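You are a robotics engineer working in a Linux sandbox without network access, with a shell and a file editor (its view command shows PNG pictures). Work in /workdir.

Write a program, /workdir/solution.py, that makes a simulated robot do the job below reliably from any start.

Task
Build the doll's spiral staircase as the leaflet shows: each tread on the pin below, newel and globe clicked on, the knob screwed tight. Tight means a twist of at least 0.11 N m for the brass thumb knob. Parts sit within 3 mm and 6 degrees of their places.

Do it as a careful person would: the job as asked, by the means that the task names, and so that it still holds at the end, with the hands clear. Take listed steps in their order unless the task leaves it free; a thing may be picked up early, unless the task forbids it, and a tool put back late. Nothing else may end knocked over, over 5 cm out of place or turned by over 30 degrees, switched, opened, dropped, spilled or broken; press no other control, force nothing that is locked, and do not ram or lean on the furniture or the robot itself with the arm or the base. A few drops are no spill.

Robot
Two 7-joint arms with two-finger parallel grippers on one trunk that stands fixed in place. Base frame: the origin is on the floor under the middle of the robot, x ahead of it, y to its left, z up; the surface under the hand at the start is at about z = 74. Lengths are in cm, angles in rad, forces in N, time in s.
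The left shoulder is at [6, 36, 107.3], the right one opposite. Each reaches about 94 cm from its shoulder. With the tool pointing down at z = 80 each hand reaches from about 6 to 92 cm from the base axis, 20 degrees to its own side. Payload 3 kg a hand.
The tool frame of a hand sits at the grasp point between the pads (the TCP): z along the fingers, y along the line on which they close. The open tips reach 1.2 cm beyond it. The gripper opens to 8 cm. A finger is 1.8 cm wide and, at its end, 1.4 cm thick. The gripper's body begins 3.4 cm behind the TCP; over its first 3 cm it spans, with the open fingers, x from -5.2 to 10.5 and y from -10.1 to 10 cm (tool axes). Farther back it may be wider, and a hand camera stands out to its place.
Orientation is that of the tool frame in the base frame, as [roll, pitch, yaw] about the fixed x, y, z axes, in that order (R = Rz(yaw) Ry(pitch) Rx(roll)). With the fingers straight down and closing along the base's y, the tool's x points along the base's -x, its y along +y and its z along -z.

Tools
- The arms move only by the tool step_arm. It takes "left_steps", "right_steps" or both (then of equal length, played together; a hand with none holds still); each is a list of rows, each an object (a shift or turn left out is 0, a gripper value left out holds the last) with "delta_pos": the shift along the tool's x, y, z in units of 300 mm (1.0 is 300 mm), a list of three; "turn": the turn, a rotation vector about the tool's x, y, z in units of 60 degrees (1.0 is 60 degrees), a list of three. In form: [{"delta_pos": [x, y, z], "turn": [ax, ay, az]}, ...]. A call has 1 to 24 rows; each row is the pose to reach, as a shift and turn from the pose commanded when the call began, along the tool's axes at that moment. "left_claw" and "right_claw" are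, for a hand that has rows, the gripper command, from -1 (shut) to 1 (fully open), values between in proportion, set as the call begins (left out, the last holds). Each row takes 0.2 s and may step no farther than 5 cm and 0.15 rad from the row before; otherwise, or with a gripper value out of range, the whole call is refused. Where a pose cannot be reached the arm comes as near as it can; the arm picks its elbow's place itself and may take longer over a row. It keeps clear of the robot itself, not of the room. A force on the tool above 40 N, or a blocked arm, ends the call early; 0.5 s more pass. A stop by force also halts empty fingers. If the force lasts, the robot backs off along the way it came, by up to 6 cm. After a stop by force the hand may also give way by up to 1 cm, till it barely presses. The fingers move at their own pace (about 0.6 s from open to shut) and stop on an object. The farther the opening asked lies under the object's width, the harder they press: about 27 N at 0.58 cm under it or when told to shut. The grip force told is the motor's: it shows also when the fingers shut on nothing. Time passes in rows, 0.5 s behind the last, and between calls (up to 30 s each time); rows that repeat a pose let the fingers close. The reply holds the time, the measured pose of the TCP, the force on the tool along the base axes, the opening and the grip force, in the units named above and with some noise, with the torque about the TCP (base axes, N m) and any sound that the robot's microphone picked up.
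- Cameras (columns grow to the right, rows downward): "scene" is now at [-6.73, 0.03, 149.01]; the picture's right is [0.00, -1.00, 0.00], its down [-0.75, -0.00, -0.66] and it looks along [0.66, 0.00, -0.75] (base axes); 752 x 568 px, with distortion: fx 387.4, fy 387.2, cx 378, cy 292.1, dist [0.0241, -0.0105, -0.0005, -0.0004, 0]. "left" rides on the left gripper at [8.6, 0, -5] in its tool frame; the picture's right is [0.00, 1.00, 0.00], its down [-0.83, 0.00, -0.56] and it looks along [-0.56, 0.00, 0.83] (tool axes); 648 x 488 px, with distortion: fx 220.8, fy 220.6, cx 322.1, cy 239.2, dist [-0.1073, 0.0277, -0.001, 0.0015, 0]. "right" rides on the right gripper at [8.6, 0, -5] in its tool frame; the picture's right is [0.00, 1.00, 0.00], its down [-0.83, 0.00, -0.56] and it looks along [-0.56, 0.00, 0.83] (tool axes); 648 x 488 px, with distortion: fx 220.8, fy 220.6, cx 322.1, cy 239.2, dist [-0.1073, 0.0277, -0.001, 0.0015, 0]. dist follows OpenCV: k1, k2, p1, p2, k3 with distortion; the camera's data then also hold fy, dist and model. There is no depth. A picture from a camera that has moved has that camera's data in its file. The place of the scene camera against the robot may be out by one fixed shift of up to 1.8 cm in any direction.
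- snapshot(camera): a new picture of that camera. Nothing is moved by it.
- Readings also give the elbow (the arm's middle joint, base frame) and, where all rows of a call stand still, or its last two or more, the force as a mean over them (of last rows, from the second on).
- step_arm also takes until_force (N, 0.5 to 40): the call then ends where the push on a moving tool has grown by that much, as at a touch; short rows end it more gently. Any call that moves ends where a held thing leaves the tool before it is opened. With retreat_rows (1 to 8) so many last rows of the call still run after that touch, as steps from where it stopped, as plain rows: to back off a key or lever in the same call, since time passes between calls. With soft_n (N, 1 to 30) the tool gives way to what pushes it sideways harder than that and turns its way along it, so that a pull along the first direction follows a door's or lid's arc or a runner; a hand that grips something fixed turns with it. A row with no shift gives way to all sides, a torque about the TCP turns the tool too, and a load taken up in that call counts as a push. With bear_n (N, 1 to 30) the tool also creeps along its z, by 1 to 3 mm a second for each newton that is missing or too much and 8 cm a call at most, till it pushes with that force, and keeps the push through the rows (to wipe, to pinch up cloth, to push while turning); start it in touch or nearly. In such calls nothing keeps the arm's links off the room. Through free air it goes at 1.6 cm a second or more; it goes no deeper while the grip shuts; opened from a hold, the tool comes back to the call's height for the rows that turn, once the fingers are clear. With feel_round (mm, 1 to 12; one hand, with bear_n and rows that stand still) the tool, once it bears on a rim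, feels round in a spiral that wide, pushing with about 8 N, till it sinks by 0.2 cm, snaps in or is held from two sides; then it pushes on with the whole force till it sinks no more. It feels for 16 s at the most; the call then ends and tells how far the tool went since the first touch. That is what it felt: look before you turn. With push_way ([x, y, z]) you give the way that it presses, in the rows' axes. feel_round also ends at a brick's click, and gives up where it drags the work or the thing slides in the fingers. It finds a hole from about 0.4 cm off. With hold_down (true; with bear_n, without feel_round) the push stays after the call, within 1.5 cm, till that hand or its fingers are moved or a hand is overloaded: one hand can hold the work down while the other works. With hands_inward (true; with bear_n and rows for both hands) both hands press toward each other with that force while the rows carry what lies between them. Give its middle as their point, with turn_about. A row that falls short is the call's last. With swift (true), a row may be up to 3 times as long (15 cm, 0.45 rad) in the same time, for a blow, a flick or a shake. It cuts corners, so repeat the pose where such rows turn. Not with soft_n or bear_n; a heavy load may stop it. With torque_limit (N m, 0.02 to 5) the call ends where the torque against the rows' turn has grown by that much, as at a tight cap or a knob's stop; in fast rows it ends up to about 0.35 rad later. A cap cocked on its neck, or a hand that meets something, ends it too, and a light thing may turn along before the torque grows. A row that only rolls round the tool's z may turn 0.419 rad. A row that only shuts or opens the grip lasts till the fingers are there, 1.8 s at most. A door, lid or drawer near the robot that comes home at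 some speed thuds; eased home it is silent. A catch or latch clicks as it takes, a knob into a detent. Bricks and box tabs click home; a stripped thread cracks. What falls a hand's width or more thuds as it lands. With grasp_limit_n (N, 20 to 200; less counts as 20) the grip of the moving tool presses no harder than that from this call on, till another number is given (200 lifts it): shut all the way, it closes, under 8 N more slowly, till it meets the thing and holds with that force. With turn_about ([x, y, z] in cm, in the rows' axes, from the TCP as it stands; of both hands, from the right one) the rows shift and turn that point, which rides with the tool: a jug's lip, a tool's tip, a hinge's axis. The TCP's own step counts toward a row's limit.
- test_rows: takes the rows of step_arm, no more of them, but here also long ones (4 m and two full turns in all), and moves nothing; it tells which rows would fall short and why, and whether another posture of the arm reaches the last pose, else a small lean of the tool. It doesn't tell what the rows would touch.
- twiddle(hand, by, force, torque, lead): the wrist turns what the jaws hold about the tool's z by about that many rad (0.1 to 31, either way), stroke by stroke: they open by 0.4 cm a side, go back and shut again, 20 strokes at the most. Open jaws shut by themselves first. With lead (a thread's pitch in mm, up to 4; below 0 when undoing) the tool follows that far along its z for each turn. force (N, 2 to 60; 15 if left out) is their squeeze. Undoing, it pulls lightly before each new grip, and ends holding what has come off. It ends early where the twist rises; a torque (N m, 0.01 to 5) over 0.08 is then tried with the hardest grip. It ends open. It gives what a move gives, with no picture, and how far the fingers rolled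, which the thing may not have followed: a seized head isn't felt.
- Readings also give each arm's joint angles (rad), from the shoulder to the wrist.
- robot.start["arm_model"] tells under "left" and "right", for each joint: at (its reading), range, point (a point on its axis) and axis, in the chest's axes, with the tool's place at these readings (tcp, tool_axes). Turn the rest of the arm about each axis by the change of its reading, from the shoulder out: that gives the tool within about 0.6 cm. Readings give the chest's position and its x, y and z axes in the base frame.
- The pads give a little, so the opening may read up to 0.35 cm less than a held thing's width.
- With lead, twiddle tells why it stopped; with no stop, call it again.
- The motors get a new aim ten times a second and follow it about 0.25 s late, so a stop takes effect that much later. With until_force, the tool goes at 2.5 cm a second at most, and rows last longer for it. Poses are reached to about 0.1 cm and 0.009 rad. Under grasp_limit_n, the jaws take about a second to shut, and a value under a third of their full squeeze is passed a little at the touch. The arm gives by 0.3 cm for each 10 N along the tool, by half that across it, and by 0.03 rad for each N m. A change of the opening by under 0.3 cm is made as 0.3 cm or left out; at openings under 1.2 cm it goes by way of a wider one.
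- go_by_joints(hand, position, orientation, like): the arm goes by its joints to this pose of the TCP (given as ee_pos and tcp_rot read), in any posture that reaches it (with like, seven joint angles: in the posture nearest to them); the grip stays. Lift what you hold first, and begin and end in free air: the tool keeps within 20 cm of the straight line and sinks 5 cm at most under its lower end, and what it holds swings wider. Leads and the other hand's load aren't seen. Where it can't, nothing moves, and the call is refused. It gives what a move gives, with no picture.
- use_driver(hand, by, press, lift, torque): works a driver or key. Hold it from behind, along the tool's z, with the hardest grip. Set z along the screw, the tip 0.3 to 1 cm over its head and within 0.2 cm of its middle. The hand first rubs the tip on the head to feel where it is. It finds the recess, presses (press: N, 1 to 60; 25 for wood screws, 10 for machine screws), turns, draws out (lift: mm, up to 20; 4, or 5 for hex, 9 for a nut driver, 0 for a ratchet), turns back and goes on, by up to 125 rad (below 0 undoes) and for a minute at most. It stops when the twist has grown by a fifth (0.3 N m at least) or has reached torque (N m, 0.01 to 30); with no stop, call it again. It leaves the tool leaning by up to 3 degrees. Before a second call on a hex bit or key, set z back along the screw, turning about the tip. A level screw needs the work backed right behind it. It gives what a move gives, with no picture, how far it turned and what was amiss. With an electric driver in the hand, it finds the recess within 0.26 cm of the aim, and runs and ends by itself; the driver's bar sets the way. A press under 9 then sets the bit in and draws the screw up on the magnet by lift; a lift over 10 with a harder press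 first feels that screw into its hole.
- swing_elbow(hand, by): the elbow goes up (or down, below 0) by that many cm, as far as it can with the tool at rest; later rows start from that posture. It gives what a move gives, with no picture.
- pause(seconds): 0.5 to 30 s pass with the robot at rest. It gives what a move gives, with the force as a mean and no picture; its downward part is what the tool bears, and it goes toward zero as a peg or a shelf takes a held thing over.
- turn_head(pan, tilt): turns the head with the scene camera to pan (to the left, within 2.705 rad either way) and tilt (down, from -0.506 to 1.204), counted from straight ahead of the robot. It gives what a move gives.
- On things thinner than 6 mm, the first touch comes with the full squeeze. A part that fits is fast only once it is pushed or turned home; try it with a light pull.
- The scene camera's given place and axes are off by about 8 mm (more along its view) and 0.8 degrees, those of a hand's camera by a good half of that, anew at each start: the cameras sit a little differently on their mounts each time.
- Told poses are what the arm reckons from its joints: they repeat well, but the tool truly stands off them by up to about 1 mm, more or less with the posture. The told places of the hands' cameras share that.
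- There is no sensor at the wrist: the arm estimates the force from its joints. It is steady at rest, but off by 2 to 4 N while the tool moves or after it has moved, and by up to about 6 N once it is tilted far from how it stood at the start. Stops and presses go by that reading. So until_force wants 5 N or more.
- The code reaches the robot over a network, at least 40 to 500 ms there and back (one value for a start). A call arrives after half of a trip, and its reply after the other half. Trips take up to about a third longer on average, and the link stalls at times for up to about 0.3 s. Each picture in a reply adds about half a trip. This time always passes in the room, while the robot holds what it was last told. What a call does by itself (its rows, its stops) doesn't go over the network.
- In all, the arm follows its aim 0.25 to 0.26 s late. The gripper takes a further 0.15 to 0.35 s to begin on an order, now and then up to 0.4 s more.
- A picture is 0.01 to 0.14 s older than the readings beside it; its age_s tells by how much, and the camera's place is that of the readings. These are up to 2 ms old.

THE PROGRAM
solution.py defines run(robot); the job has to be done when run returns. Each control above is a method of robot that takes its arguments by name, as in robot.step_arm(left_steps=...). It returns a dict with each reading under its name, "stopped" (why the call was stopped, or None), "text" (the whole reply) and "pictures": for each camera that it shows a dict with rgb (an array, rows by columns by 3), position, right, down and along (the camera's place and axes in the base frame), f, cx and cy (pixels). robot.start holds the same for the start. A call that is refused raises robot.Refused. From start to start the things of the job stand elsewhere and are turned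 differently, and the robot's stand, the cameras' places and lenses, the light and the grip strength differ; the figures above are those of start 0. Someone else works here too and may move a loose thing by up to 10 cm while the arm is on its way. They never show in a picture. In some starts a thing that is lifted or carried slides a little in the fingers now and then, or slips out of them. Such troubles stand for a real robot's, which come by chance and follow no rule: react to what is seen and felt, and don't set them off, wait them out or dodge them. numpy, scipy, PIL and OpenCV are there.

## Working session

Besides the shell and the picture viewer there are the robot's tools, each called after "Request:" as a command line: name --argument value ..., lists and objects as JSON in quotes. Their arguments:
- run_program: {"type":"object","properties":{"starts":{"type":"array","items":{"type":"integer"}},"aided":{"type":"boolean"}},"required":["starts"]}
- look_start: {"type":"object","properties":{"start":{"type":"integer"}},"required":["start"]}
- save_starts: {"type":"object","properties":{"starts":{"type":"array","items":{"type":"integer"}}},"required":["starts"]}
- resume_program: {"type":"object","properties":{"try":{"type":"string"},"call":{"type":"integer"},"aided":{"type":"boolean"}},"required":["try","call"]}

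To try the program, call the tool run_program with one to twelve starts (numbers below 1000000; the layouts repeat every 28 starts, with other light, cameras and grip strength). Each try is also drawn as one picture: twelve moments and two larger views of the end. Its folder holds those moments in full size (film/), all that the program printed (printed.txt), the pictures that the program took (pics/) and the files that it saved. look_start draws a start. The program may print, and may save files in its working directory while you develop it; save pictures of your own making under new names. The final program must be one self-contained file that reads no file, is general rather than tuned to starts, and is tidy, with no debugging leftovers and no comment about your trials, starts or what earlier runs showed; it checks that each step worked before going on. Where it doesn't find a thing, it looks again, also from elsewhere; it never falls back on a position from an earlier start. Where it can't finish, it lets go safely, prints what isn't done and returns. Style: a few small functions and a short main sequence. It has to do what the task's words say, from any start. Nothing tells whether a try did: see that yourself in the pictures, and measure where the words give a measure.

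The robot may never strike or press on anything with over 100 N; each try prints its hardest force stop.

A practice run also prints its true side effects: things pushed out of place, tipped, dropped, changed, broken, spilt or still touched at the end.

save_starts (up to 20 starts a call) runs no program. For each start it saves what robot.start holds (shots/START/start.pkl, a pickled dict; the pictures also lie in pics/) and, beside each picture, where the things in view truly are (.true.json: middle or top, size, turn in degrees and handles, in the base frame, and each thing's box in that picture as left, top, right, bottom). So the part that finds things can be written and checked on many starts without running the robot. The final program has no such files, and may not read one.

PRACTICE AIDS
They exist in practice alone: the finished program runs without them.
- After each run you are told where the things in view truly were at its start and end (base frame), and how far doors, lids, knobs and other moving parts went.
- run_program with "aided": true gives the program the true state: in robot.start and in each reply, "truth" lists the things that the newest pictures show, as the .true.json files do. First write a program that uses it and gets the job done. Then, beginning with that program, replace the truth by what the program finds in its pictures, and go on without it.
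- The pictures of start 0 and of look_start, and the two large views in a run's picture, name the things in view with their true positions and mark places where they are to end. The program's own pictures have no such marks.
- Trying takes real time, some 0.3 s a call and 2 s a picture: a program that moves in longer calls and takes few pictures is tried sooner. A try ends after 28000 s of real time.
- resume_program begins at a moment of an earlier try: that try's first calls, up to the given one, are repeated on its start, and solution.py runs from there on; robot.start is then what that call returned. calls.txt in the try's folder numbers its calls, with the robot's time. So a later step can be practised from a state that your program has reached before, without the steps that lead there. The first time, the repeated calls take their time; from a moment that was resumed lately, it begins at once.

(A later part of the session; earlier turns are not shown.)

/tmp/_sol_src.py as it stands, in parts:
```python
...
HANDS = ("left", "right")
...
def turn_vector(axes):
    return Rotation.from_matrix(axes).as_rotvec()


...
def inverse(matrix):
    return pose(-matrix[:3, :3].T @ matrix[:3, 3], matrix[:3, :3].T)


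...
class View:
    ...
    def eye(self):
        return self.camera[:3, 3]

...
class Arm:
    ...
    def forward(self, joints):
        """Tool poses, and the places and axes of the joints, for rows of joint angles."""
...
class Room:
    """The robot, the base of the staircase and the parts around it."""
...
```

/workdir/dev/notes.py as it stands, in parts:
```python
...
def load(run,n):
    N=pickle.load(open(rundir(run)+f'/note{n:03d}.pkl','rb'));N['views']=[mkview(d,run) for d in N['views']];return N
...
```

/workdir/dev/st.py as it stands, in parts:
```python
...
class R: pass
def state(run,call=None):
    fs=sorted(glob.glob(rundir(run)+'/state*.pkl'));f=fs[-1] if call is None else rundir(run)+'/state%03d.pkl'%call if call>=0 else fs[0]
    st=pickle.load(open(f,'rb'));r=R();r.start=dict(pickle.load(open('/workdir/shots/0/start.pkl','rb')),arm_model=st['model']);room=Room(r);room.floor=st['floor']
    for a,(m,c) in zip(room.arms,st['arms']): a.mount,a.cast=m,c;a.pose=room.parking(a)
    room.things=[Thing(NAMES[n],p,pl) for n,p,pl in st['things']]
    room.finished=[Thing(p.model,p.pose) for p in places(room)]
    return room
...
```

```bash
cd /workdir; cat dev/devhooks.py dev/main.py dev/build.py dev/jn.py dev/st.py dev/t9.py; cat /tmp/x.py | head -80
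```

```text
import pickle,time,os,inspect
np.set_printoptions(precision=3,suppress=True,linewidth=200)
NOTE=[0];SPY=[None];SAVED=set()
_bal=View.balance
def _balance(self,cast): self.cast=cast;return _bal(self,cast)
View.balance=_balance
_vinit=View.__init__
def _init(self,*a,**k):
    _vinit(self,*a,**k);self.key=SPY[0].calls if SPY[0] else 0
View.__init__=_init
def _dump(v): return dict(key=v.key,hand=v.hand,tool=v.tool,opening=v.opening,focus=v.focus,centre=v.centre,dist=v.dist,camera=v.camera,told=v.told,cast=v.cast)
def rpy(at):
    h=heading(at);return np.r_[np.degrees(swing_and_twist(at[:3,:3]@DOWN)[0])[:2],h].round(1)
def note(tag,views,model,at,quality,guess=None,**more):
    NOTE[0]+=1
    pickle.dump(dict(tag=tag,views=[_dump(v) for v in views],model=model.name,at=at,quality=quality,guess=guess,**more),open(f'note{NOTE[0]:03d}.pkl','wb'))
    d='' if guess is None else f'd {(at[:3,3]-guess[:3,3]).round(2)} {np.degrees(turn_vector(at[:3,:3]@guess[:3,:3].T)).round(1)}'
    print(f'[{NOTE[0]}] c{SPY[0].calls} {tag} {model.name} '+('' if tag=='hold' else f'at {at[:3,3].round(2)} {rpy(at)} ')+f'{d} q {quality:.2f}',*[f'{k} {v}' for k,v in more.items()])
_fit=fit
def fit(views,model,guess,*a,**k):
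    at,q=_fit(views,model,guess,*a,**k)
    if len(views)<=4 and a[1:]!=((2,),) and inspect.stack(0)[1].function not in QUIET: note(inspect.stack(0)[1].function,views,model,at,q,guess)
    return at,q
QUIET={'setup','confirm','best_fit'}
_tinit=Trouble.__init__
def _trouble(self,*a): _tinit(self,*a);print('   TROUBLE c%d'%SPY[0].calls,*a);LOG.append('c%d %s'%(SPY[0].calls,a[0]))
Trouble.__init__=_trouble
class Spy:
    def __init__(s,robot): s._r=robot;s.start=robot.start;s.Refused=robot.Refused;s.calls=0;s.time=robot.start.get('time_s');s.truth={};s.last=None;SPY[0]=s
    def __getattr__(s,name):
        f=getattr(s._r,name)
        def g(**k):
            s.calls+=1;r=f(**k);s.time=r.get('time_s',s.time);s.last=r
            for t in r.get('truth') or []: s.truth[(t['name'],tuple(t['centre']))]=t
            if 'left_joint angles' in r: open('joints.txt','a').write(repr([s.calls]+[[r[h+k] for k in ('_ee_pos','_tcp_rot','_joint angles','_force')] for h in HANDS])+'\n')
            if r.get('stopped'): print('   STOP',s.calls,name,r['stopped'][:24] if 'as much as was asked' in r['stopped'] else r['stopped'][:200])
            snd=[l for l in r['text'].split('\n') if 'sound' in l.lower() or 'heard' in l.lower()]
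            if snd: print('   SOUND',s.calls,snd)
            return r
        return g
MODELS={m.name:m for m in (TREAD,LANDING,NEWEL,GLOBE,TOPIARY,COLLAR,KNOB)}
def state_key(r): return '%.1f_%.0f'%(r['time_s'],r['left_ee_pos'][1])
def save_state(room,**more):
    r=room.robot;r.readings=r.pause(seconds=0.5)
    st=dict(floor=room.floor,arms=[(a.mount,a.cast) for a in room.arms],things=[(t.model.name,t.pose,t.placed) for t in room.things],calls=r.calls,model=r.start['arm_model'],more=more,note=NOTE[0])
    os.makedirs('/workdir/states',exist_ok=True)
    pickle.dump(st,open('/workdir/states/%s.pkl'%state_key(r.readings),'wb'));pickle.dump(st,open('state%03d.pkl'%r.calls,'wb'));print('STATE call',r.calls,'time',r.time)
def load_state(robot):
    t=robot.start['time_s'];f='/workdir/states/%s.pkl'%state_key(robot.start)
    if t==0 or not os.path.exists(f): return None,None
    st=pickle.load(open(f,'rb'));robot.start=dict(robot.start,arm_model=st['model']);robot.calls=st['calls'];NOTE[0]=st['note']
    room=Room(robot);room.floor=st['floor']
    for a,(m,c) in zip(room.arms,st['arms']): a.mount,a.cast=m,c
    room.things=[Thing(MODELS[n],p,pl) for n,p,pl in st['things']]
    return room,st['more']
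QUIET|={'spot_pads'}
_choose=choose
def choose(room,place):
    t=time.time();p=_choose(room,place)
    print(f'PLAN c{room.robot.calls} {place.model.name} z{place.pose[2,3]-room.floor[2,3]:.1f} {"" if p.place is place else "STOPOVER "+p.thing.model.name+" "}{p.arm.hand} {p.grasp.kind} {p.grasp.tilt} score {p.score:.2f} from {p.thing.pose[:3,3].round(1)} lean {lean(p.thing.pose):.0f} ({time.time()-t:.0f}s)')
    return p
_stock=take_stock
def take_stock(room,*a,**k):
    _stock(room,*a,**k)
    print('STOCK c%d'%room.robot.calls,'lacks',[m.name for m in KIT if room.lacks(m)],' '.join(f'{t.model.name[:3]}{t.middle.round(1).tolist()}'+(f'L{lean(t.pose):.0f}' if lean(t.pose)>3 else '') for t in room.things if not t.placed))
_run=run;_gb=get_bearings
def get_bearings(room):
    if room.floor is None: _gb(room);save_state(room);print('floor',room.floor[:3,3],heading(room.floor))
def run(robot):
    global Room
    robot=Spy(robot);room,more=load_state(robot)
    if room: Room=lambda r:room
    _run(robot);summary()
LOG=[]
def summary():
    print('\n'*3+'.'*1500);print('SUMMARY t',SPY[0].time,'calls',SPY[0].calls,'|',' | '.join(LOG))
QUIET|={'best_of','<listcomp>'}
_cal=calibrate
def calibrate(views,z):
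    r=_cal(views,z);pickle.dump(([_dump(v) for v in views],r),open('views.pkl','wb'));return r
QUIET|={'measure_hold'}
_mh=measure_hold
def measure_hold(arm,views=None):
    views=views or [arm.view()];before=arm.held;ok=_mh(arm,views);vs=[v.from_tool() for v in views]
    w=arm.pose@arm.held
    note('hold',vs,arm.load.model,arm.held,_fit(vs,arm.load.model,arm.held,(.02,.002),(2,))[1],before,w=(w[:3,3]-FLOOR[0][:3,3]).round(2).tolist()+rpy(w).tolist(),g=arm.opening)
    return ok
FLOOR=[None];_fill=fill
def fill(room,place):
    FLOOR[0]=room.floor;c=room.robot.calls;_fill(room,place)
    if room.robot.calls>c: save_state(room)
_call=Arm.call
def _armcall(self,control,**k):
    r=_call(self,control,**k)
    if control=='twiddle' or 'feel_round' in k: print('   FELT',self.robot.calls,[l for l in r['text'].split('\n') if l.startswith(('fingers','strokes','the '))],self.pose[:3,3],self.opening)
    return r
Arm.call=_armcall
import glob,sys
def source(*extra):
    s=''.join(open(f).read() for f in sorted(glob.glob('/workdir/src/p*.py')))
    for e in extra: s+='\n\n'+open(e if e.startswith('/') else '/workdir/dev/'+e).read()
    return s
if __name__=='__main__':
    s=source(*sys.argv[1:]).rstrip()+'\n';compile(s,'solution','exec')
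    open('/workdir/solution.py','w').write(s)
import sys;sys.path.insert(0,'/workdir/dev')
from st import *
run=sys.argv[1];room=state(run);lo,hi=map(int,sys.argv[2:4])
last=[None,None];C={int(l.split()[0]):l.split()[3] for l in open(rundir(run)+'/calls.txt')}
for l in open(rundir(run)+'/joints.txt'):
    r=eval(l)
    for i,arm in enumerate(room.arms):
        p,o,j,f=r[1+i];T=pose(p,Rotation.from_euler('xyz',o).as_matrix())
        if lo<=r[0]<=hi and (last[i] is None or np.abs(np.array(j)-last[i]).max()>.08):
            m,links,sp=arm.postures(T);piv=arm.forward(np.array([j]))[1][0];mp=arm.forward(m)[1][0]
            print(r[0],C[r[0]][:4],arm.hand[0],np.round(p).astype(int),T[:3,2].round(1),'real',np.round(j,1),'model',m[0].round(1),'elb',piv[3].round().astype(int),'d',(piv[3]-mp[3]).round().astype(int),'sp %.1f'%sp[0])
            last[i]=np.array(j)
import sys;sys.path.insert(0,'/workdir/dev')
from notes import *
NAMES={m.name:m for m in KIT}
class R: pass
def state(run,call=None):
    fs=sorted(glob.glob(rundir(run)+'/state*.pkl'));f=fs[-1] if call is None else rundir(run)+'/state%03d.pkl'%call if call>=0 else fs[0]
    st=pickle.load(open(f,'rb'));r=R();r.start=dict(pickle.load(open('/workdir/shots/0/start.pkl','rb')),arm_model=st['model']);room=Room(r);room.floor=st['floor']
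    for a,(m,c) in zip(room.arms,st['arms']): a.mount,a.cast=m,c;a.pose=room.parking(a)
    room.things=[Thing(NAMES[n],p,pl) for n,p,pl in st['things']]
    room.finished=[Thing(p.model,p.pose) for p in places(room)]
    return room
def show(p): return f'{p.score:.1f}{p.arm.hand[0]}{p.grasp.tilt}'+('h' if p.grasp.kind=='hub' else '') if p else 'NONE'
import sys;sys.path.insert(0,'/workdir/dev')
from data import *
class R: pass
def mkroom(s):
    r=R();r.start=pickle.load(open(f'/workdir/shots/{s}/start.pkl','rb'));room=Room(r)
    T={}
    for f in glob.glob(f'/workdir/shots/{s}/pics/*.true.json'):
        for t in json.load(open(f))['things']: T[(t['name'],tuple(t['centre']))]=t
    T=[t for t in T.values() if t['name'] in MODELS]
    c=spot_floor(View(r.start['pictures']['scene']),74)[1][:3,3]
    room.floor=shift(55.4+5*round((c[0]-55.4)/5),7+5*round((c[1]-7)/5),76.3)
    room.things=[Thing(MODELS[t['name']],true_pose(t)) for t in T]
    for t in room.things: t.pose[2,3]=room.level(t.cloud[t.model.cloud[:,2]<.1]).max()
    for a in room.arms:a.pose=room.parking(a)
    return room
def show(p): return f'{p.score:.1f}{p.arm.hand[0]}{p.grasp.tilt}'+('h' if p.grasp.kind=='hub' else '') if p else 'NONE'
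def do(room,place,name):
    if not place.loose(): room.things.append(Thing(place.model,place.pose,True));return ''
    o=name+':'
    for _ in range(6):
        try: p=choose(room,place)
        except Trouble:
            t=place.loose()[0];t.pose=place.pose;t.placed=True;return o+'NONE'
        p.thing.pose=p.target
        if p.place is place: p.thing.placed=True;return o+show(p)
        o+='('+p.thing.model.name[:3]+show(p)+')'
    return o+'LOOP'
if __name__=='__main__':
  for s in map(int,sys.argv[1:]):
    room=mkroom(s);t0=time.time();out=[];room.finished=[Thing(p.model,p.pose) for p in places(room)]
    for n,place in zip('top new glo 0 1 2 3 4 5 6 7 8 9 10 11 col knob'.split(),places(room)): out.append(do(room,place,n))
    print(s,room.floor[:2,3],' '.join(out),round(time.time()-t0),flush=True)
def txt(r): return [l for l in r['text'].split('\n') if not l.startswith(('left_','right_','chest','head ','left joints','right joints'))]
def run(robot):
    robot=Spy(robot);room=Room(robot);L,R=room.arms;REC=[]
    find_floor(room)
    def show(tag,arm,r): print(tag,np.round(arm.joints,2),arm.pose[:3,3].round(1),txt(r))
    def gbj(arm,T,like=None):
        like=arm.postures(T)[0][0] if like is None else np.array(like)
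        print('like',np.round(like,2))
        try: show(' gbj',arm,arm.call("go_by_joints",hand=arm.hand,position=T[:3,3].tolist(),orientation=Rotation.from_matrix(T[:3,:3]).as_euler("xyz").tolist(),like=like.tolist()))
        except Trouble as e: print(e)
    def go(arm,T,n=4):
        path=arm.sweep(arm.pose,T)
        for k in range(0,len(path),n):
            j=arm.joints;a=arm.aim;arm.follow(path[k:k+n]);REC.append((arm.hand,j,a,path[k:k+n],arm.joints,arm.pose))
        print(' go',np.round(arm.joints,2),'model',arm.postures(T)[0][0].round(2),np.round(apart(arm.pose,T),1))
    def aim(p,z,f):
        z=unit(z);return pose(p,turn(unit(np.cross(-UP,z))*np.arccos(-z[2]))@about('z',f)[:3,:3]@DOWN)
    P=tool((61,-40,108),180)
    gbj(R,P)
    j=R.postures(P)[0][0];gbj(R,P,j+[1.5,0,-1.5,0,0,0,0]);show(' pause',R,R.call('pause',seconds=1));gbj(R,P);show(' pause',R,R.call('pause',seconds=1))
    A=aim((55,5,103),(.8,-.2,-.6),90);B=aim((70,-6,108),(.6,.5,-.6),130);C=aim((45,10,103),(.7,.4,-.6),90)
    gbj(R,A);gbj(R,B);gbj(R,A);gbj(R,C);gbj(R,P)
    go(R,B);go(R,A)
    show(' swing',R,R.call('swing_elbow',hand='right',by=30))
    gbj(R,A)
    go(R,aim((48,5,103),(-.1,.7,-.7),130));go(R,C)
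    show(' swing',R,R.call('swing_elbow',hand='right',by=30))
    gbj(R,C);gbj(R,P)
    for T in (aim((39,-21,92),(.8,.1,-.6),270),aim((37,-27,92),(.9,.1,-.4),270)):
        path=L.sweep(L.pose,T,20)
        print(robot.test_rows(left_steps=rows_from(L.aim,path)))
    pickle.dump(REC,open('rec.pkl','wb'))
```

```bash
cd /workdir; cat src/p2_view.py src/p4_models.py src/p5_fit.py; python - <<'E'
import pickle
s=pickle.load(open('shots/0/start.pkl','rb'))
import json
print(json.dumps(s['arm_model'],indent=0).replace('\n',' '))
E
```

```text
# ---------------------------------------------------------------- pictures

CAMERA = np.array([8.6, 0, -5])


class View:
    """A picture, its camera and the pose of the hand that took it."""

    def __init__(self, picture, hand=None, tool_pose=None, opening=8.0):
        self.rgb = np.asarray(picture["rgb"], np.float32)
        self.hand, self.tool, self.opening = hand, tool_pose, opening
        self.focus = np.array([picture["f"], picture.get("fy", picture["f"])])
        self.centre = np.array([picture["cx"], picture["cy"]])
        self.dist = np.array(picture.get("dist", np.zeros(5)), float)
        u, _, vt = np.linalg.svd(np.c_[picture["right"], picture["down"], picture["along"]])
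        self.told = self.camera = pose(carry(tool_pose, CAMERA) if hand else picture["position"], u @ vt)

    def correct(self, mount):
        """Applies the error of the camera's mount: a shift and a turn."""
        self.camera = self.told @ pose(mount[:3], turn(mount[3:]))
        return self

    def balance(self, cast):
        """Takes the camera's colour cast out of a lightly smoothed copy."""
        self.smooth = cv2.GaussianBlur(self.rgb / np.float32(cast), (0, 0), 0.6)
        return self

    def from_tool(self, frame=np.eye(4)):
        """The same view in a frame that rides on its tool, where a held part stands still."""
        view = copy.copy(self)
        view.camera, view.tool = inverse(self.tool @ frame) @ self.camera, inverse(frame)
        return view

    @property
    def eye(self):
        return self.camera[:3, 3]

    def project(self, points):
        local = (np.asarray(points, float) - self.eye) @ self.camera[:3, :3]
        depth = np.maximum(local[..., 2], 0.3)
        x, y = np.clip(local[..., 0] / depth, -3, 3), np.clip(local[..., 1] / depth, -3, 3)
        k1, k2, p1, p2, k3 = self.dist
        r = x * x + y * y
        gain = 1 + r * (k1 + r * (k2 + r * k3))
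        bent = (x * gain + 2 * p1 * x * y + p2 * (r + 2 * x * x),
                y * gain + 2 * p2 * x * y + p1 * (r + 2 * y * y))
        return np.stack(bent, -1) * self.focus + self.centre

    def rays(self, pixels):
        flat = ((np.asarray(pixels, float) - self.centre) / self.focus).reshape(-1, 1, 2)
        xy = cv2.undistortPointsIter(flat, np.eye(3), self.dist, None, None, (3, 30, 1e-9))
        return unit(np.c_[xy[:, 0], np.ones(len(xy))] @ self.camera[:3, :3].T)

    def on_level(self, pixels, z):
        rays = self.rays(pixels)
        return self.eye + rays * (z - self.eye[2]) / np.minimum(rays[:, 2:], -1e-3)

    def inside(self, pixels, margin=0):
        size = np.array(self.rgb.shape[1::-1]) - 1
        return np.all((pixels >= margin) & (pixels <= size - margin), -1)


def sample(image, pixels):
    """Values of an image at a 2-d array of places; 0 outside it."""
    return cv2.remap(image, pixels.astype(np.float32), None, cv2.INTER_LINEAR)


def plan_view(view, image, frame, half, step):
    """An image laid flat on the x-y plane of a frame; rows run along its x."""
    x, y = np.meshgrid(*(np.arange(-h, h + step / 2, step) for h in half), indexing="ij")
    return sample(image, view.project(carry(frame, np.stack([x, y, 0 * x], -1))))


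# ---------------------------------------------------------------- the parts

# Mean and spread of log(red / green) and log(blue / green) under white light.
COLOURS = {"wood": ((0.28, -0.53), (0.09, 0.14)), "white": ((0.02, -0.09), (0.08, 0.10)),
           "mahogany": ((0.45, -0.22), (0.18, 0.22)), "clay": ((0.47, -0.36), (0.13, 0.16)),
           "leaf": ((-0.32, -0.50), (0.14, 0.22)), "brass": ((0.27, -1.15), (0.14, 0.40)),
           "yellow": ((0.17, -0.80), (0.09, 0.20)), "shade": ((0.10, -0.20), (0.35, 0.50))}

RISE, STEP_TURN, HOLE_RADIUS, RAIL_RADIUS = 1.6, 30.0, 5.6, 6.94


def lathe(profile, colour, at=(0, 0, 0)):
    """A convex turned piece from its (radius, height) profile."""
    rings = [polar(radius, np.arange(0, 360, 12 if radius > 0.3 else 36), z) for radius, z in profile]
    return np.concatenate(rings) + at, colour


def ball(radius, z, colour, lowest=-80):
    angles = np.radians(np.linspace(lowest, 85, 11))
    return lathe(zip(radius * np.cos(angles), z + radius * np.sin(angles)), colour)


def board(corners, colour="wood"):
    return np.array([(x, y, z) for x, y in corners for z in (0.0, 0.5)]), colour


def rail_height(degrees):
    return 5.75 + RISE * degrees / STEP_TURN


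def railing(balusters, joints, height):
    """Balusters and the straight lengths of a handrail, by their angles about the hub."""
    pieces = [lathe([(0.17, 0.5), (0.17, height(a) - 0.15)], "white", polar(RAIL_RADIUS, a)) for a in balusters]
    for ends in zip(joints, joints[1:]):
        pieces.append((np.array([polar(RAIL_RADIUS + r, a, height(a) + z) for a in ends
                                 for r in (-0.15, 0.15) for z in (-0.17, 0.17)]), "mahogany"))
    return pieces


def hub_and_hole():
    return [lathe([(0.23, 0.5)], "shade", (HOLE_RADIUS, 0, 0)),
            lathe([(0.93, 0), (0.93, RISE)], "white"), lathe([(0.37, RISE)], "shade")]


def thinned(points, spacing):
    return points[np.unique(np.floor(points / spacing), axis=0, return_index=True)[1]]


def filled(corners):
    """Points all over a convex piece."""
    corners = thinned(corners, 0.25)
    shares = np.linspace(0, 1, int(np.ptp(corners, axis=0).max() / 0.4) + 2)[:, None, None, None]
    return thinned(np.r_[corners, (shares * corners + (1 - shares) * corners[:, None]).reshape(-1, 3)], 0.55)


class Model:
    """A part as convex pieces, the lower first, with the origin in the middle of its foot."""

    def __init__(self, name, pieces):
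        self.name, self.pieces = name, pieces
        self.points = np.concatenate([corners for corners, _ in pieces])
        self.cloud = np.concatenate([filled(corners) for corners, _ in pieces])
        thick = [piece for piece in pieces if np.ptp(piece[0], axis=0)[:2].min() > 0.95 and piece[1] != "mahogany" or name == "collar" and piece[1] != "shade"]
        self.bulk = {colour: thinned(np.concatenate([filled(c) for c, k in thick if k == colour]), 0.7) for _, colour in thick}
        self.middle = (self.points.min(0) + self.points.max(0)) / 2
        self.round = np.linalg.norm(self.middle[:2]) < 0.1


BOSS = polar(HOLE_RADIUS, STEP_TURN)
TREAD = Model("tread", [
    board([(0.88, -0.14), (4.9, -0.71), (6.3, -0.68), (6.32, 1.0), (5.75, 2.9), (5.12, 3.84), (0.74, 0.57)]),
    board([(6.0, 0.96), (7.07, 1.08), (6.39, 3.27), (5.4, 2.6)]),
    *hub_and_hole(),
    lathe([(0.29, 0.5), (0.29, 1.35)], "white", BOSS), lathe([(0.29, 1.35), (0.44, RISE)], "white", BOSS),
    lathe([(0.16, RISE), (0.16, 2.3), (0.06, 2.45)], "brass", BOSS),
    *railing((11, 18, 25), (1.3, 15, 28.7), rail_height)])
LANDING = Model("landing", [
    board([(0.88, -0.14), (4.9, -0.71), (6.3, -0.68), (6.32, 1.0), (5.75, 2.9), (2.55, 6.03), (0.36, 0.86)]),
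    board([(6.0, 0.96), (7.07, 1.08), (6.65, 2.6), (5.15, 4.95), (3.82, 6.04), (3.3, 5.0)]),
    *hub_and_hole(),
    *railing(range(11, 54, 7), (1.3, 15, 30, 45, 58.7), lambda a: rail_height(min(a, 30)))])
NEWEL = Model("newel", [
    lathe([(0.7, 0), (0.72, 1.25), (0.55, 1.65)], "white"),
    lathe([(0.49, 1.65), (0.61, 3.0), (0.61, 4.6), (0.42, 5.6)], "white"),
    lathe([(0.42, 5.6), (0.66, 5.9), (0.68, 6.3)], "white"),
    lathe([(0.22, 6.3), (0.22, 6.8), (0.13, 7.0)], "brass")])
GLOBE = Model("globe", [ball(0.9, 0.92, "yellow")])
TOPIARY = Model("topiary", [
    lathe([(0.97, 0), (1.19, 1.7), (1.17, 2.0)], "clay"), ball(1.18, 3.96, "leaf")])
COLLAR = Model("collar", [
    lathe([(0.86, 0), (0.88, 0.25), (0.64, 1.0)], "mahogany"),
    lathe([(0.64, 1.0), (0.88, 1.85), (0.88, 2.0)], "mahogany"), lathe([(0.38, 2.0)], "shade")])
KNOB = Model("knob", [
    lathe([(1.0, 0), (1.13, 0.12), (1.22, 1.3), (1.04, 1.55), (0.74, 1.8), (0.4, 2.0)], "brass"),
    lathe([(0.18, 2.0), (0.12, 2.57)], "brass")])

# The base, in the frame of the floor's middle.
ROD_FOOT, NEWEL_FOOT, RING_FOOT = (0.8, 0, 0), (-7.72, 2.6, 0), (7.0, 7.8, 0)
ROD_LENGTH, PIN_LENGTH = 22.25, 0.9
ROD = Model("rod", [lathe([(0.35, 0), (0.35, ROD_LENGTH)], "brass")])
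ROD_TIP = Model("rod tip", [lathe([(0.35, -6), (0.35, -0.95)], "brass"), lathe([(0.26, -0.95), (0.26, 0)], "brass")])
PIN = Model("pin", [lathe([(0.24, 0), (0.24, 0.77), (0.1, 0.92)], "brass")])
RING = Model("ring", [lathe([(1.48, 0), (1.48, 0.37)], "brass")])
# The dark pads of the fully open gripper, in the tool's frame.
PADS = Model("pads", [(np.array(list(itertools.product((-0.86, 0.86), sides, (-0.635, 0.855)))), "shade")
                      for sides in ((-4.91, -4.01), (4.01, 4.91))])


# ---------------------------------------------------------------- fitting a model to pictures

FIXED, WIDE, GOOD_FIT = 1e-4, (8, 6, 4, 3, 2, 2), 0.26


def likeness(rgb, colour):
    """How much white-balanced pixels look like a colour, from 0 to 1."""
    mean, spread = COLOURS[colour]
    logs = np.log(rgb + 3)
    red, blue = logs[..., 0] - logs[..., 1], logs[..., 2] - logs[..., 1]
    return np.exp(-0.5 * (((red - mean[0]) / spread[0]) ** 2 + ((blue - mean[1]) / spread[1]) ** 2))


def finger_boxes(opening):
    """Middle and half size, in the tool's frame, of each finger's tip and root."""
    return [box for side in (-1, 1) for box in (((0, side * (opening / 2 + 0.7), 0.1), (0.95, 0.7, 1.1)),
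                                                ((0, side * (opening / 2 + 1.8), -2.3), (1.05, 1.2, 1.3)))]


def in_sight(view, points):
    """Which points lie in the picture and are not hidden by the hand that took it."""
    seen = view.inside(view.project(points), 4)
    to_tool = inverse(view.tool)
    eye = carry(to_tool, view.eye)
    slope = 1 / (carry(to_tool, points) - eye + 1e-9)
    fingers = [] if view.opening is None else finger_boxes(view.opening)
    for middle, half in fingers + [((0, 0, -13.4), (2.0, 30, 10))]:
        faces = [(np.array(middle) + sign * (np.array(half) + 0.12) - eye) * slope for sign in (-1, 1)]
        enters, leaves = np.minimum(*faces).max(-1), np.maximum(*faces).min(-1)
        seen &= (enters > leaves) | (enters > 1) | (leaves < 0)
    return seen


def outline(view, model, at):
    """Points on the model's visible colour edges, their outward directions and their colours."""
    zoom, spacing = 3, 1.5
    pixels = [view.project(carry(at, corners)) for corners, _ in model.pieces]
    low = np.concatenate(pixels).min(0) - 3
    size = np.minimum(np.concatenate(pixels).max(0) + 3 - low, 500)
    canvas = np.zeros(np.ceil(size[::-1] * zoom).astype(int), np.uint8)
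    points, normals, inks = [], [], []
    order = range(len(pixels)) if carry(inverse(at), view.eye)[2] > 0 else reversed(range(len(pixels)))
    for index in order:
        (corners, colour), flat = model.pieces[index], pixels[index]
        ink = list(COLOURS).index(colour) + 1
        hull = cv2.convexHull(np.float32(flat), returnPoints=False)[:, 0]
        cv2.fillConvexPoly(canvas, np.int32((flat[hull] - low) * zoom * 8), ink, shift=3)
        following = np.roll(hull, -1)
        sides = flat[following] - flat[hull]
        ends = np.cumsum(np.linalg.norm(sides, axis=1))
        along = np.arange(0.5, min(ends[-1], 1500), spacing)
        side = np.searchsorted(ends, along)
        back = ((ends[side] - along) / np.linalg.norm(sides[side], axis=1))[:, None]
        points.append(corners[following[side]] * (1 - back) + corners[hull[side]] * back)
        normals.append(unit(sides[side] @ [[0, -1], [1, 0]]))
        inks.append(np.full(len(side), ink))
    points, normals, inks = (np.concatenate(a) for a in (points, normals, inks))
    spots = view.project(carry(at, points))

    def ink_at(offset):
        cols, rows = np.rint((spots + offset * normals - low) * zoom).astype(int).T
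        return canvas[np.clip(rows, 0, len(canvas) - 1), np.clip(cols, 0, canvas.shape[1] - 1)]

    keep = (ink_at(-0.7) == inks) & (ink_at(0.7) != inks) & (ink_at(1.6) != inks)
    keep &= in_sight(view, carry(at, points))
    return points[keep], normals[keep], inks[keep] - 1


def edges(view, spots, normals, colours, reach):
    """How far out from each spot the edge of its colour lies, in pixels, and how clear it is."""
    offsets = np.arange(-reach - 3, reach + 3.1, 0.5)
    strips = sample(view.smooth, spots[:, None] + offsets[:, None] * normals[:, None])
    tones = strips @ np.float32([[0.25, 0.7, 0.4], [0.25, 0, -0.8], [0.25, -0.7, 0.4]])
    change = np.gradient(tones, 0.5, axis=1)
    slope = np.linalg.norm(change, axis=2) / (0.5 * tones[..., 0] + 25)
    fits, polarity = np.zeros(slope.shape), np.ones(slope.shape)
    for index in np.unique(colours):
        name, rows = list(COLOURS)[index], colours == index
        fits[rows] = likeness(strips[rows], name)
        if name in ("shade", "mahogany"):
            polarity[rows] = np.where(change[rows, :, 0] > 0, 1, 0.0 if name == "shade" else 0.5)

    def out(values, pixels):
        return np.roll(values, -int(2 * pixels), 1)[:, 6:-6]

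    middle, offsets = out(slope, 0), offsets[6:-6]
    # A bright background bleeds into a dark part, so its colour is then read farther in.
    within = np.maximum.reduce([out(fits, -1), out(fits, -1.5), out(fits, -3) * (out(change[..., 0], 0) > 0)])
    score = (middle >= out(slope, -0.5)) * (middle > out(slope, 0.5)) * np.tanh(middle / 0.15) * out(polarity, 0)
    score *= (0.1 + 0.9 * within) * (1 - 0.6 * out(fits, 1.5) * (colours != list(COLOURS).index("shade"))[:, None])
    best = (score * np.exp(-0.5 * (offsets / reach) ** 2)).argmax(1)
    rows = np.arange(len(spots))
    before, peak, after = (slope[rows, best + k] for k in (5, 6, 7))
    fine = np.clip(0.25 * (after - before) / np.maximum(2 * peak - before - after, 1e-6), -0.25, 0.25)
    return offsets[best] + fine, score[rows, best]


def nudged(at, model, change):
    """A pose shifted and turned about the model's middle."""
    middle = carry(at, model.middle)
    axes = turn(change[3:]) @ at[:3, :3]
    return pose(middle + change[:3] - axes @ model.middle, axes)


def fit(views, model, guess, slack=(1.0, 0.3), reaches=(5, 4, 3, 2, 2)):
    """The pose near a guess at which a model's outline suits the views, and how well (0 to 1).

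    `slack` is how far the guess may be off, in cm and rad: one value each, or three.
    """
    stiffness = np.diag(np.concatenate([np.broadcast_to(s, 3) for s in slack]) ** -2.0)
    at, quality = guess, 0.0
    for reach in reaches:
        effects, gaps, weights = [], [], []
        for view in views:
            points, normals, colours = outline(view, model, at)
            if len(points) < 8:
                continue
            spots = view.project(carry(at, points))
            gap, weight = edges(view, spots, normals, colours, reach)
            shifted = [view.project(carry(nudged(at, model, 1e-3 * way), points)) for way in np.eye(6)]
            effects.append(np.sum((shifted - spots) * normals, 2).T * 1e3)
            gaps.append(gap)
            weights.append(weight)
        if not gaps:
            return guess, 0.0
        effect, gap, weight = (np.concatenate(a) for a in (effects, gaps, weights))
        drift = np.r_[carry(at, model.middle) - carry(guess, model.middle), turn_vector(at[:3, :3] @ guess[:3, :3].T)]
        change = np.zeros(6)
        for tolerance in np.geomspace(0.7 * reach, 0.3 * reach, 5):
            trust = weight / (1 + ((gap - effect @ change) / tolerance) ** 2) ** 2 / reach
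            change = np.linalg.solve(effect.T * trust @ effect + stiffness, effect.T * trust @ gap - stiffness @ drift)
        at = nudged(at, model, change)
        quality = np.mean(weight / (1 + (gap - effect @ change) ** 4))
    return at, quality


{ "left": { "at": [ 0.12689, -0.34174, 0.10838, 2.65028, 0.05027, 0.83113, 0.19635 ], "range": [ [ -2.86234, 2.86234 ], [ -1.72788, 1.72788 ], [ -2.86234, 2.86234 ], [ 0.10472, 3.03687 ], [ -2.86234, 2.86234 ], [ -0.57596, 3.12414 ], [ -3.64774, 2.07694 ] ], "point": [ [ 6.0, 36.0, 0.0 ], [ 6.0, 36.0, 0.0 ], [ -4.5, 37.34, 29.77 ], [ 3.05, 35.48, 32.52 ], [ 36.25, 28.47, 12.74 ], [ 36.25, 28.47, 12.74 ], [ 44.89, 26.75, 2.05 ] ], "axis": [ [ 0.0, 0.0, -1.0 ], [ 0.1266, 0.992, 0.0 ], [ 0.3324, -0.0424, -0.9422 ], [ 0.227, 0.9732, 0.0363 ], [ -0.7249, 0.144, 0.6736 ], [ 0.194, 0.981, -0.0009 ], [ -0.0004, 0.001, 1.0 ] ], "slides": [ false, false, false, false, false, false, false ], "tcp": [ 44.89, 26.74, -7.95 ], "tool_axes": [ [ -1.0, -0.0011, -0.0004 ], [ -0.0011, 1.0, -0.001 ], [ 0.0004, -0.001, -1.0 ] ] }, "right": { "at": [ 0.18361, -0.19565, 0.08831, 2.21849, 0.02025, 1.11788, 0.26145 ], "range": [ [ -2.86234, 2.86234 ], [ -1.72788, 1.72788 ], [ -2.86234, 2.86234 ], [ 0.10472, 3.03687 ], [ -2.86234, 2.86234 ], [ -0.57596, 3.12414 ], [ -3.64774, 2.07694 ] ], "point": [ [ 6.0, -36.0, 0.0 ], [ 6.0, -36.0, 0.0 ], [ -0.04, -37.12, 31.0 ], [ 7.75, -34.94, 32.59 ], [ 44.55, -24.91, 23.22 ], [ 44.55, -24.91, 23.22 ], [ 53.05, -22.62, 12.52 ] ], "axis": [ [ 0.0, 0.0, 1.0 ], [ -0.1826, 0.9832, 0.0 ], [ -0.1912, -0.0355, 0.9809 ], [ -0.2669, 0.9636, -0.0171 ], [ 0.8686, 0.2328, -0.4373 ], [ -0.2584, 0.966, 0.0011 ], [ 0.0, 0.0012, -1.0 ] ], "slides": [ false, false, false, false, false, false, false ], "tcp": [ 53.05, -22.61,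 2.52 ], "tool_axes": [ [ -1.0, 0.0, 0.0 ], [ 0.0, 1.0, 0.0012 ], [ 0.0, 0.0012, -1.0 ] ] } }
```

```bash
cd /workdir; cat > /tmp/ik.py <<'E'
import sys;sys.path.insert(0,'/workdir/dev')
from st import *
room=state('028_start35')
rec=pickle.load(open('runs/029_start0/rec.pkl','rb'))
r=R();r.start=pickle.load(open('shots/0/start.pkl','rb'));room=Room(r)
def jac(arm,q):
    T,piv,hin=arm.forward(q[None]);T,piv,hin=T[0],piv[0],hin[0]
    return T,np.c_[np.cross(hin,T[:3,3]-piv)/100,hin].T
def track(arm,q,a,path,lam=0.02,W=np.ones(7),pull=0,rest=None):
    q=q.copy();T0,_=jac(arm,q);off=inverse(a)@T0
    for g in path:
        g=g@off
        for it in range(6):
            T,J=jac(arm,q);e=np.r_[(g[:3,3]-T[:3,3])/100,turn_vector(g[:3,:3]@T[:3,:3].T)]
            Jw=J*W;dq=W*(Jw.T@np.linalg.solve(Jw@Jw.T+lam**2*np.eye(6),e))
            q=np.clip(q+dq,*arm.limits.T)
    return q
for hand,j,a,path,j2,p2 in rec:
    arm=room.arms[HANDS.index(hand)]
    q=track(arm,j,a,path)
    T,J=jac(arm,j2);n=np.linalg.svd(J)[2][-1];n*=np.sign(n[0])
    print(np.round(j2,2),'d',(j2-j).round(2),'null err %.2f'%((j2-q)@n),n.round(1))
E
OMP_NUM_THREADS=1 python /tmp/ik.py
```

```text
[ 0.02 -0.01 -0.06  2.07  0.06  1.02  0.01] d [ 0.02 -0.02  0.02  0.03  0.06 -0.08  0.08] null err -0.00 [ 0.7 -0.  -0.7  0.  -0.  -0.   0. ]
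[ 0.08 -0.01  0.    2.13  0.23  0.8   0.22] d [ 0.06 -0.    0.06  0.06  0.17 -0.21  0.2 ] null err -0.00 [ 0.7 -0.  -0.7  0.  -0.  -0.   0. ]
[0.17 0.05 0.09 2.16 0.5  0.48 0.4 ] d [ 0.09  0.06  0.09  0.03  0.27 -0.33  0.18] null err -0.00 [ 0.7 -0.  -0.7 -0.   0.1  0.  -0. ]
[0.22 0.17 0.22 2.08 0.88 0.2  0.38] d [ 0.06  0.12  0.12 -0.08  0.38 -0.27 -0.02] null err 0.00 [ 0.7 -0.  -0.7 -0.   0.2  0.1 -0.2]
[0.19 0.27 0.36 1.96 1.21 0.08 0.18] d [-0.04  0.1   0.14 -0.12  0.33 -0.12 -0.2 ] null err -0.00 [ 0.6 -0.1 -0.7 -0.   0.3  0.1 -0.2]
[0.2  0.28 0.35 1.96 1.2  0.08 0.19] d [ 0.01  0.01 -0.   -0.   -0.01 -0.    0.01] null err -0.00 [ 0.6 -0.1 -0.7 -0.   0.3  0.1 -0.2]
[0.2  0.28 0.35 1.96 1.18 0.07 0.17] d [ 0.    0.    0.    0.   -0.02 -0.01 -0.02] null err -0.00 [ 0.6 -0.1 -0.7 -0.1  0.3  0.1 -0.2]
[0.2  0.27 0.36 1.98 1.14 0.04 0.08] d [ 0.   -0.01  0.01  0.02 -0.04 -0.02 -0.09] null err 0.00 [ 0.6 -0.  -0.7 -0.1  0.4  0.1 -0.2]
[ 0.21  0.27  0.36  2.    1.06  0.01 -0.05] d [ 0.01 -0.    0.01  0.02 -0.08 -0.04 -0.13] null err -0.00 [ 0.6 -0.  -0.6 -0.1  0.4  0.1 -0.3]
[ 0.27  0.26  0.32  2.05  0.89 -0.05 -0.16] d [ 0.06 -0.01 -0.05  0.05 -0.17 -0.06 -0.11] null err -0.00 [ 0.5 -0.  -0.5 -0.1  0.6  0.1 -0.5]
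[ 0.41  0.24  0.16  2.1   0.63 -0.08 -0.24] d [ 0.15 -0.02 -0.16  0.06 -0.26 -0.03 -0.08] null err 0.00 [ 0.4  0.  -0.3 -0.1  0.7  0.1 -0.6]
[ 0.75  0.23 -0.21  2.15  0.32 -0.09 -0.29] d [ 0.34 -0.01 -0.37  0.05 -0.31 -0.01 -0.05] null err -0.01 [ 0.3  0.  -0.2 -0.1  0.7  0.  -0.6]
[ 1.1   0.25 -0.59  2.18  0.03 -0.07 -0.42] d [ 0.35  0.02 -0.38  0.03 -0.29  0.02 -0.13] null err -0.01 [ 0.2  0.  -0.1 -0.   0.7  0.  -0.6]
[ 1.38  0.3  -0.89  2.19 -0.24 -0.05 -0.58] d [ 0.28  0.05 -0.3   0.01 -0.27  0.02 -0.17] null err 0.00 [ 0.2  0.1 -0.1  0.   0.7 -0.  -0.6]
[ 1.53  0.33 -1.05  2.18 -0.5   0.01 -0.8 ] d [ 0.15  0.03 -0.16 -0.01 -0.26  0.06 -0.21] null err -0.01 [ 0.3  0.1 -0.2  0.1  0.7 -0.1 -0.6]
[ 1.61  0.34 -1.11  2.16 -0.75  0.1  -1.04] d [ 0.08  0.01 -0.06 -0.02 -0.24  0.09 -0.24] null err -0.01 [ 0.3  0.2 -0.3  0.1  0.7 -0.1 -0.5]
[ 1.65  0.33 -1.11  2.14 -0.91  0.21 -1.37] d [ 0.04 -0.01  0.01 -0.02 -0.16  0.11 -0.32] null err 0.03 [ 0.4  0.2 -0.5  0.1  0.6 -0.2 -0.4]
[ 1.63  0.3  -1.03  2.12 -1.02  0.33 -1.71] d [-0.02 -0.03  0.07 -0.02 -0.11  0.13 -0.35] null err -0.03 [ 0.5  0.2 -0.6  0.1  0.4 -0.2 -0.2]
[ 1.64  0.29 -0.99  2.11 -1.04  0.43 -2.09] d [ 0.01 -0.01  0.04 -0.01 -0.03  0.1  -0.38] null err 0.03 [ 0.6  0.2 -0.6  0.   0.4 -0.2 -0.2]
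[ 1.62  0.29 -0.93  2.1  -1.08  0.52 -2.4 ] d [-0.01 -0.01  0.06 -0.01 -0.04  0.09 -0.31] null err -0.02 [ 0.6  0.2 -0.7  0.   0.3 -0.2 -0.2]
[ 1.61  0.28 -0.88  2.09 -1.09  0.59 -2.67] d [-0.01 -0.    0.05 -0.01 -0.01  0.07 -0.27] null err -0.02 [ 0.6  0.2 -0.7  0.   0.3 -0.2 -0.1]
[ 1.63  0.3  -0.88  2.08 -1.08  0.63 -2.88] d [ 0.02  0.01  0.   -0.01  0.01  0.04 -0.21] null err 0.04 [ 0.6  0.2 -0.7  0.   0.3 -0.2 -0.1]
[ 1.63  0.3  -0.86  2.08 -1.09  0.66 -2.99] d [-0.    0.    0.02 -0.   -0.01  0.03 -0.11] null err -0.01 [ 0.6  0.2 -0.7  0.   0.3 -0.2 -0.1]
[ 1.63  0.3  -0.85  2.08 -1.1   0.67 -3.03] d [-0.    0.    0.01 -0.   -0.    0.01 -0.04] null err -0.00 [ 0.6  0.2 -0.7  0.   0.3 -0.2 -0.1]
[ 0.58  0.22  0.28  2.06 -1.33  0.88 -2.92] d [-0.   -0.   -0.    0.    0.01 -0.01  0.03] null err 0.00 [ 0.7 -0.  -0.7  0.   0.1 -0.1 -0. ]
[ 0.57  0.21  0.28  2.06 -1.31  0.85 -2.82] d [-0.01 -0.01  0.    0.01  0.02 -0.03  0.1 ] null err -0.00 [ 0.7 -0.  -0.7  0.   0.1 -0.1 -0. ]
[ 0.56  0.19  0.28  2.08 -1.27  0.81 -2.67] d [-0.01 -0.01 -0.    0.01  0.04 -0.05  0.15] null err -0.00 [ 0.7 -0.  -0.7  0.   0.1 -0.1 -0. ]
[ 0.55  0.18  0.27  2.09 -1.21  0.75 -2.47] d [-0.01 -0.01 -0.    0.01  0.06 -0.06  0.2 ] null err -0.00 [ 0.7 -0.  -0.7  0.   0.1 -0.1 -0. ]
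[ 0.53  0.16  0.27  2.11 -1.13  0.68 -2.24] d [-0.02 -0.02 -0.01  0.02  0.08 -0.06  0.23] null err -0.00 [ 0.7 -0.  -0.7  0.   0.1 -0.1 -0.1]
[ 0.51  0.14  0.26  2.13 -1.05  0.6  -1.95] d [-0.01 -0.02 -0.01  0.02  0.08 -0.08  0.29] null err -0.00 [ 0.7 -0.  -0.7  0.   0.1 -0.1 -0.1]
[ 0.49  0.13  0.25  2.16 -0.92  0.51 -1.67] d [-0.02 -0.02 -0.01  0.03  0.13 -0.09  0.28] null err -0.00 [ 0.7 -0.  -0.7  0.   0.1 -0.1 -0.1]
[ 0.48  0.11  0.25  2.2  -0.74  0.43 -1.4 ] d [-0.02 -0.02 -0.    0.04  0.18 -0.08  0.26] null err -0.00 [ 0.7 -0.  -0.7  0.   0.1 -0.  -0.1]
[ 0.46  0.09  0.26  2.23 -0.49  0.37 -1.17] d [-0.01 -0.01  0.01  0.04  0.25 -0.06  0.24] null err -0.00 [ 0.7 -0.  -0.7  0.   0.1 -0.  -0.1]
[ 0.44  0.08  0.29  2.26 -0.19  0.33 -0.98] d [-0.02 -0.01  0.02  0.03  0.3  -0.04  0.19] null err -0.00 [ 0.7 -0.  -0.7  0.   0.1 -0.  -0.1]
[ 0.43  0.07  0.31  2.28  0.13  0.32 -0.79] d [-0.01 -0.01  0.03  0.02  0.31 -0.    0.18] null err -0.00 [ 0.7 -0.  -0.7 -0.   0.1  0.  -0.1]
[ 0.42  0.06  0.33  2.27  0.42  0.37 -0.61] d [-0.01 -0.01  0.02 -0.01  0.3   0.04  0.19] null err -0.00 [ 0.7 -0.  -0.7 -0.   0.1  0.  -0.1]
[ 0.41  0.06  0.34  2.26  0.63  0.43 -0.37] d [-0.01 -0.    0.   -0.01  0.21  0.06  0.24] null err -0.00 [ 0.7 -0.  -0.7 -0.   0.1  0.  -0.1]
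[ 0.4   0.05  0.33  2.25  0.79  0.5  -0.13] d [-0.01 -0.01 -0.01 -0.01  0.16  0.07  0.24] null err -0.00 [ 0.7 -0.  -0.7 -0.   0.1  0.  -0. ]
[0.39 0.05 0.32 2.24 0.89 0.57 0.12] d [-0.01  0.   -0.01 -0.01  0.1   0.07  0.25] null err -0.00 [ 0.7 -0.  -0.7 -0.   0.1  0.  -0. ]
[0.38 0.06 0.31 2.23 0.98 0.64 0.33] d [-0.01  0.   -0.01 -0.01  0.08  0.07  0.21] null err -0.00 [ 0.7 -0.  -0.7 -0.   0.   0.  -0. ]
[0.37 0.06 0.3  2.23 1.04 0.68 0.5 ] d [-0.01  0.   -0.01 -0.    0.06  0.05  0.17] null err -0.00 [ 0.7 -0.  -0.7 -0.   0.   0.  -0. ]
[0.37 0.06 0.3  2.22 1.08 0.72 0.62] d [-0.01  0.   -0.01 -0.    0.04  0.04  0.12] null err 0.00 [ 0.7 -0.  -0.7 -0.   0.   0.  -0. ]
[0.36 0.06 0.3  2.22 1.09 0.74 0.7 ] d [-0.01  0.   -0.   -0.    0.02  0.02  0.08] null err -0.00 [ 0.7 -0.  -0.7 -0.   0.   0.  -0. ]
[0.36 0.06 0.3  2.22 1.1  0.75 0.72] d [0.   0.   0.   0.   0.   0.   0.02] null err -0.00 [ 0.7 -0.  -0.7 -0.   0.   0.  -0. ]
[0.36 0.06 0.3  2.23 1.1  0.74 0.68] d [ 0.   -0.    0.    0.   -0.   -0.01 -0.04] null err 0.00 [ 0.7 -0.  -0.7 -0.   0.   0.  -0. ]
[0.37 0.06 0.3  2.23 1.1  0.71 0.56] d [ 0.   -0.    0.01  0.01  0.   -0.03 -0.12] null err -0.00 [ 0.7 -0.  -0.7 -0.   0.   0.  -0. ]
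[0.38 0.05 0.32 2.24 1.1  0.66 0.36] d [ 0.01 -0.01  0.01  0.01  0.   -0.04 -0.2 ] null err -0.00 [ 0.7 -0.  -0.7 -0.   0.   0.  -0. ]
[0.38 0.04 0.33 2.26 1.09 0.61 0.1 ] d [ 0.01 -0.01  0.01  0.01 -0.02 -0.05 -0.26] null err 0.00 [ 0.7 -0.  -0.7 -0.   0.   0.  -0. ]
[ 0.39  0.04  0.35  2.27  1.1   0.54 -0.24] d [ 0.01 -0.01  0.02  0.01  0.01 -0.07 -0.34] null err -0.00 [ 0.7 -0.  -0.7 -0.   0.   0.  -0. ]
[ 0.41  0.03  0.37  2.29  1.09  0.45 -0.6 ] d [ 0.02 -0.01  0.02  0.02 -0.01 -0.09 -0.37] null err -0.00 [ 0.7 -0.  -0.7 -0.   0.   0.  -0. ]
[ 0.43  0.03  0.39  2.31  1.08  0.34 -1.02] d [ 0.02  0.    0.02  0.02 -0.01 -0.11 -0.41] null err -0.00 [ 0.7 -0.  -0.7 -0.   0.   0.  -0. ]
[ 0.44  0.03  0.42  2.33  1.07  0.24 -1.46] d [ 0.02  0.    0.03  0.02 -0.01 -0.11 -0.44] null err -0.00 [ 0.7 -0.  -0.7 -0.   0.   0.  -0. ]
[ 0.46  0.04  0.45  2.34  1.06  0.12 -1.92] d [ 0.01  0.01  0.04  0.01 -0.01 -0.12 -0.46] null err -0.00 [ 0.7 -0.  -0.7 -0.   0.1  0.  -0. ]
[ 0.47  0.06  0.48  2.37  0.92 -0.   -2.26] d [ 0.01  0.02  0.02  0.03 -0.14 -0.12 -0.34] null err -0.01 [ 0.7 -0.  -0.7 -0.   0.2  0.  -0.1]
[ 0.53  0.06  0.4   2.42  0.6  -0.11 -2.44] d [ 0.06  0.01 -0.07  0.05 -0.31 -0.1  -0.18] null err 0.01 [ 0.6  0.  -0.5 -0.1  0.5  0.  -0.4]
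[ 1.46  0.09 -0.5   2.43  0.58 -0.17 -2.82] d [ 0.92  0.02 -0.91  0.01 -0.03 -0.07 -0.38] null err -0.33 [ 0.2 -0.  -0.3  0.1 -0.7 -0.   0.6]
[ 1.85  0.16 -0.89  2.44  0.56 -0.2  -3.15] d [ 0.4   0.07 -0.38  0.   -0.01 -0.03 -0.34] null err 0.05 [ 0.2  0.  -0.4  0.1 -0.7  0.   0.6]
[ 2.04  0.24 -1.07  2.44  0.48 -0.24 -3.39] d [ 0.18  0.08 -0.19  0.01 -0.08 -0.03 -0.24] null err 0.02 [ 0.2  0.  -0.3  0.1 -0.7  0.   0.6]
[ 2.17  0.33 -1.27  2.47  0.13 -0.26 -3.32] d [ 0.13  0.09 -0.2   0.03 -0.36 -0.02  0.07] null err 0.38 [ 0.1  0.1 -0.2  0.  -0.7  0.   0.7]
[ 2.21  0.41 -1.33  2.47  0.04 -0.26 -3.42] d [ 0.05  0.08 -0.06 -0.   -0.08 -0.01 -0.11] null err 0.01 [ 0.1  0.1 -0.2  0.  -0.7  0.   0.7]
[ 2.24  0.45 -1.37  2.47 -0.03 -0.26 -3.5 ] d [ 0.03  0.04 -0.04  0.   -0.07 -0.01 -0.08] null err 0.01 [ 0.   0.1 -0.2 -0.  -0.7 -0.   0.7]
[ 2.24  0.48 -1.38  2.48 -0.06 -0.28 -3.53] d [ 0.    0.03 -0.01  0.   -0.03 -0.02 -0.03] null err 0.00 [ 0.   0.1 -0.2 -0.  -0.7 -0.   0.7]
[ 2.25  0.49 -1.38  2.47 -0.06 -0.27 -3.54] d [ 0.    0.   -0.   -0.   -0.    0.01 -0.  ] null err -0.00 [ 0.   0.1 -0.2 -0.  -0.7 -0.   0.7]
```

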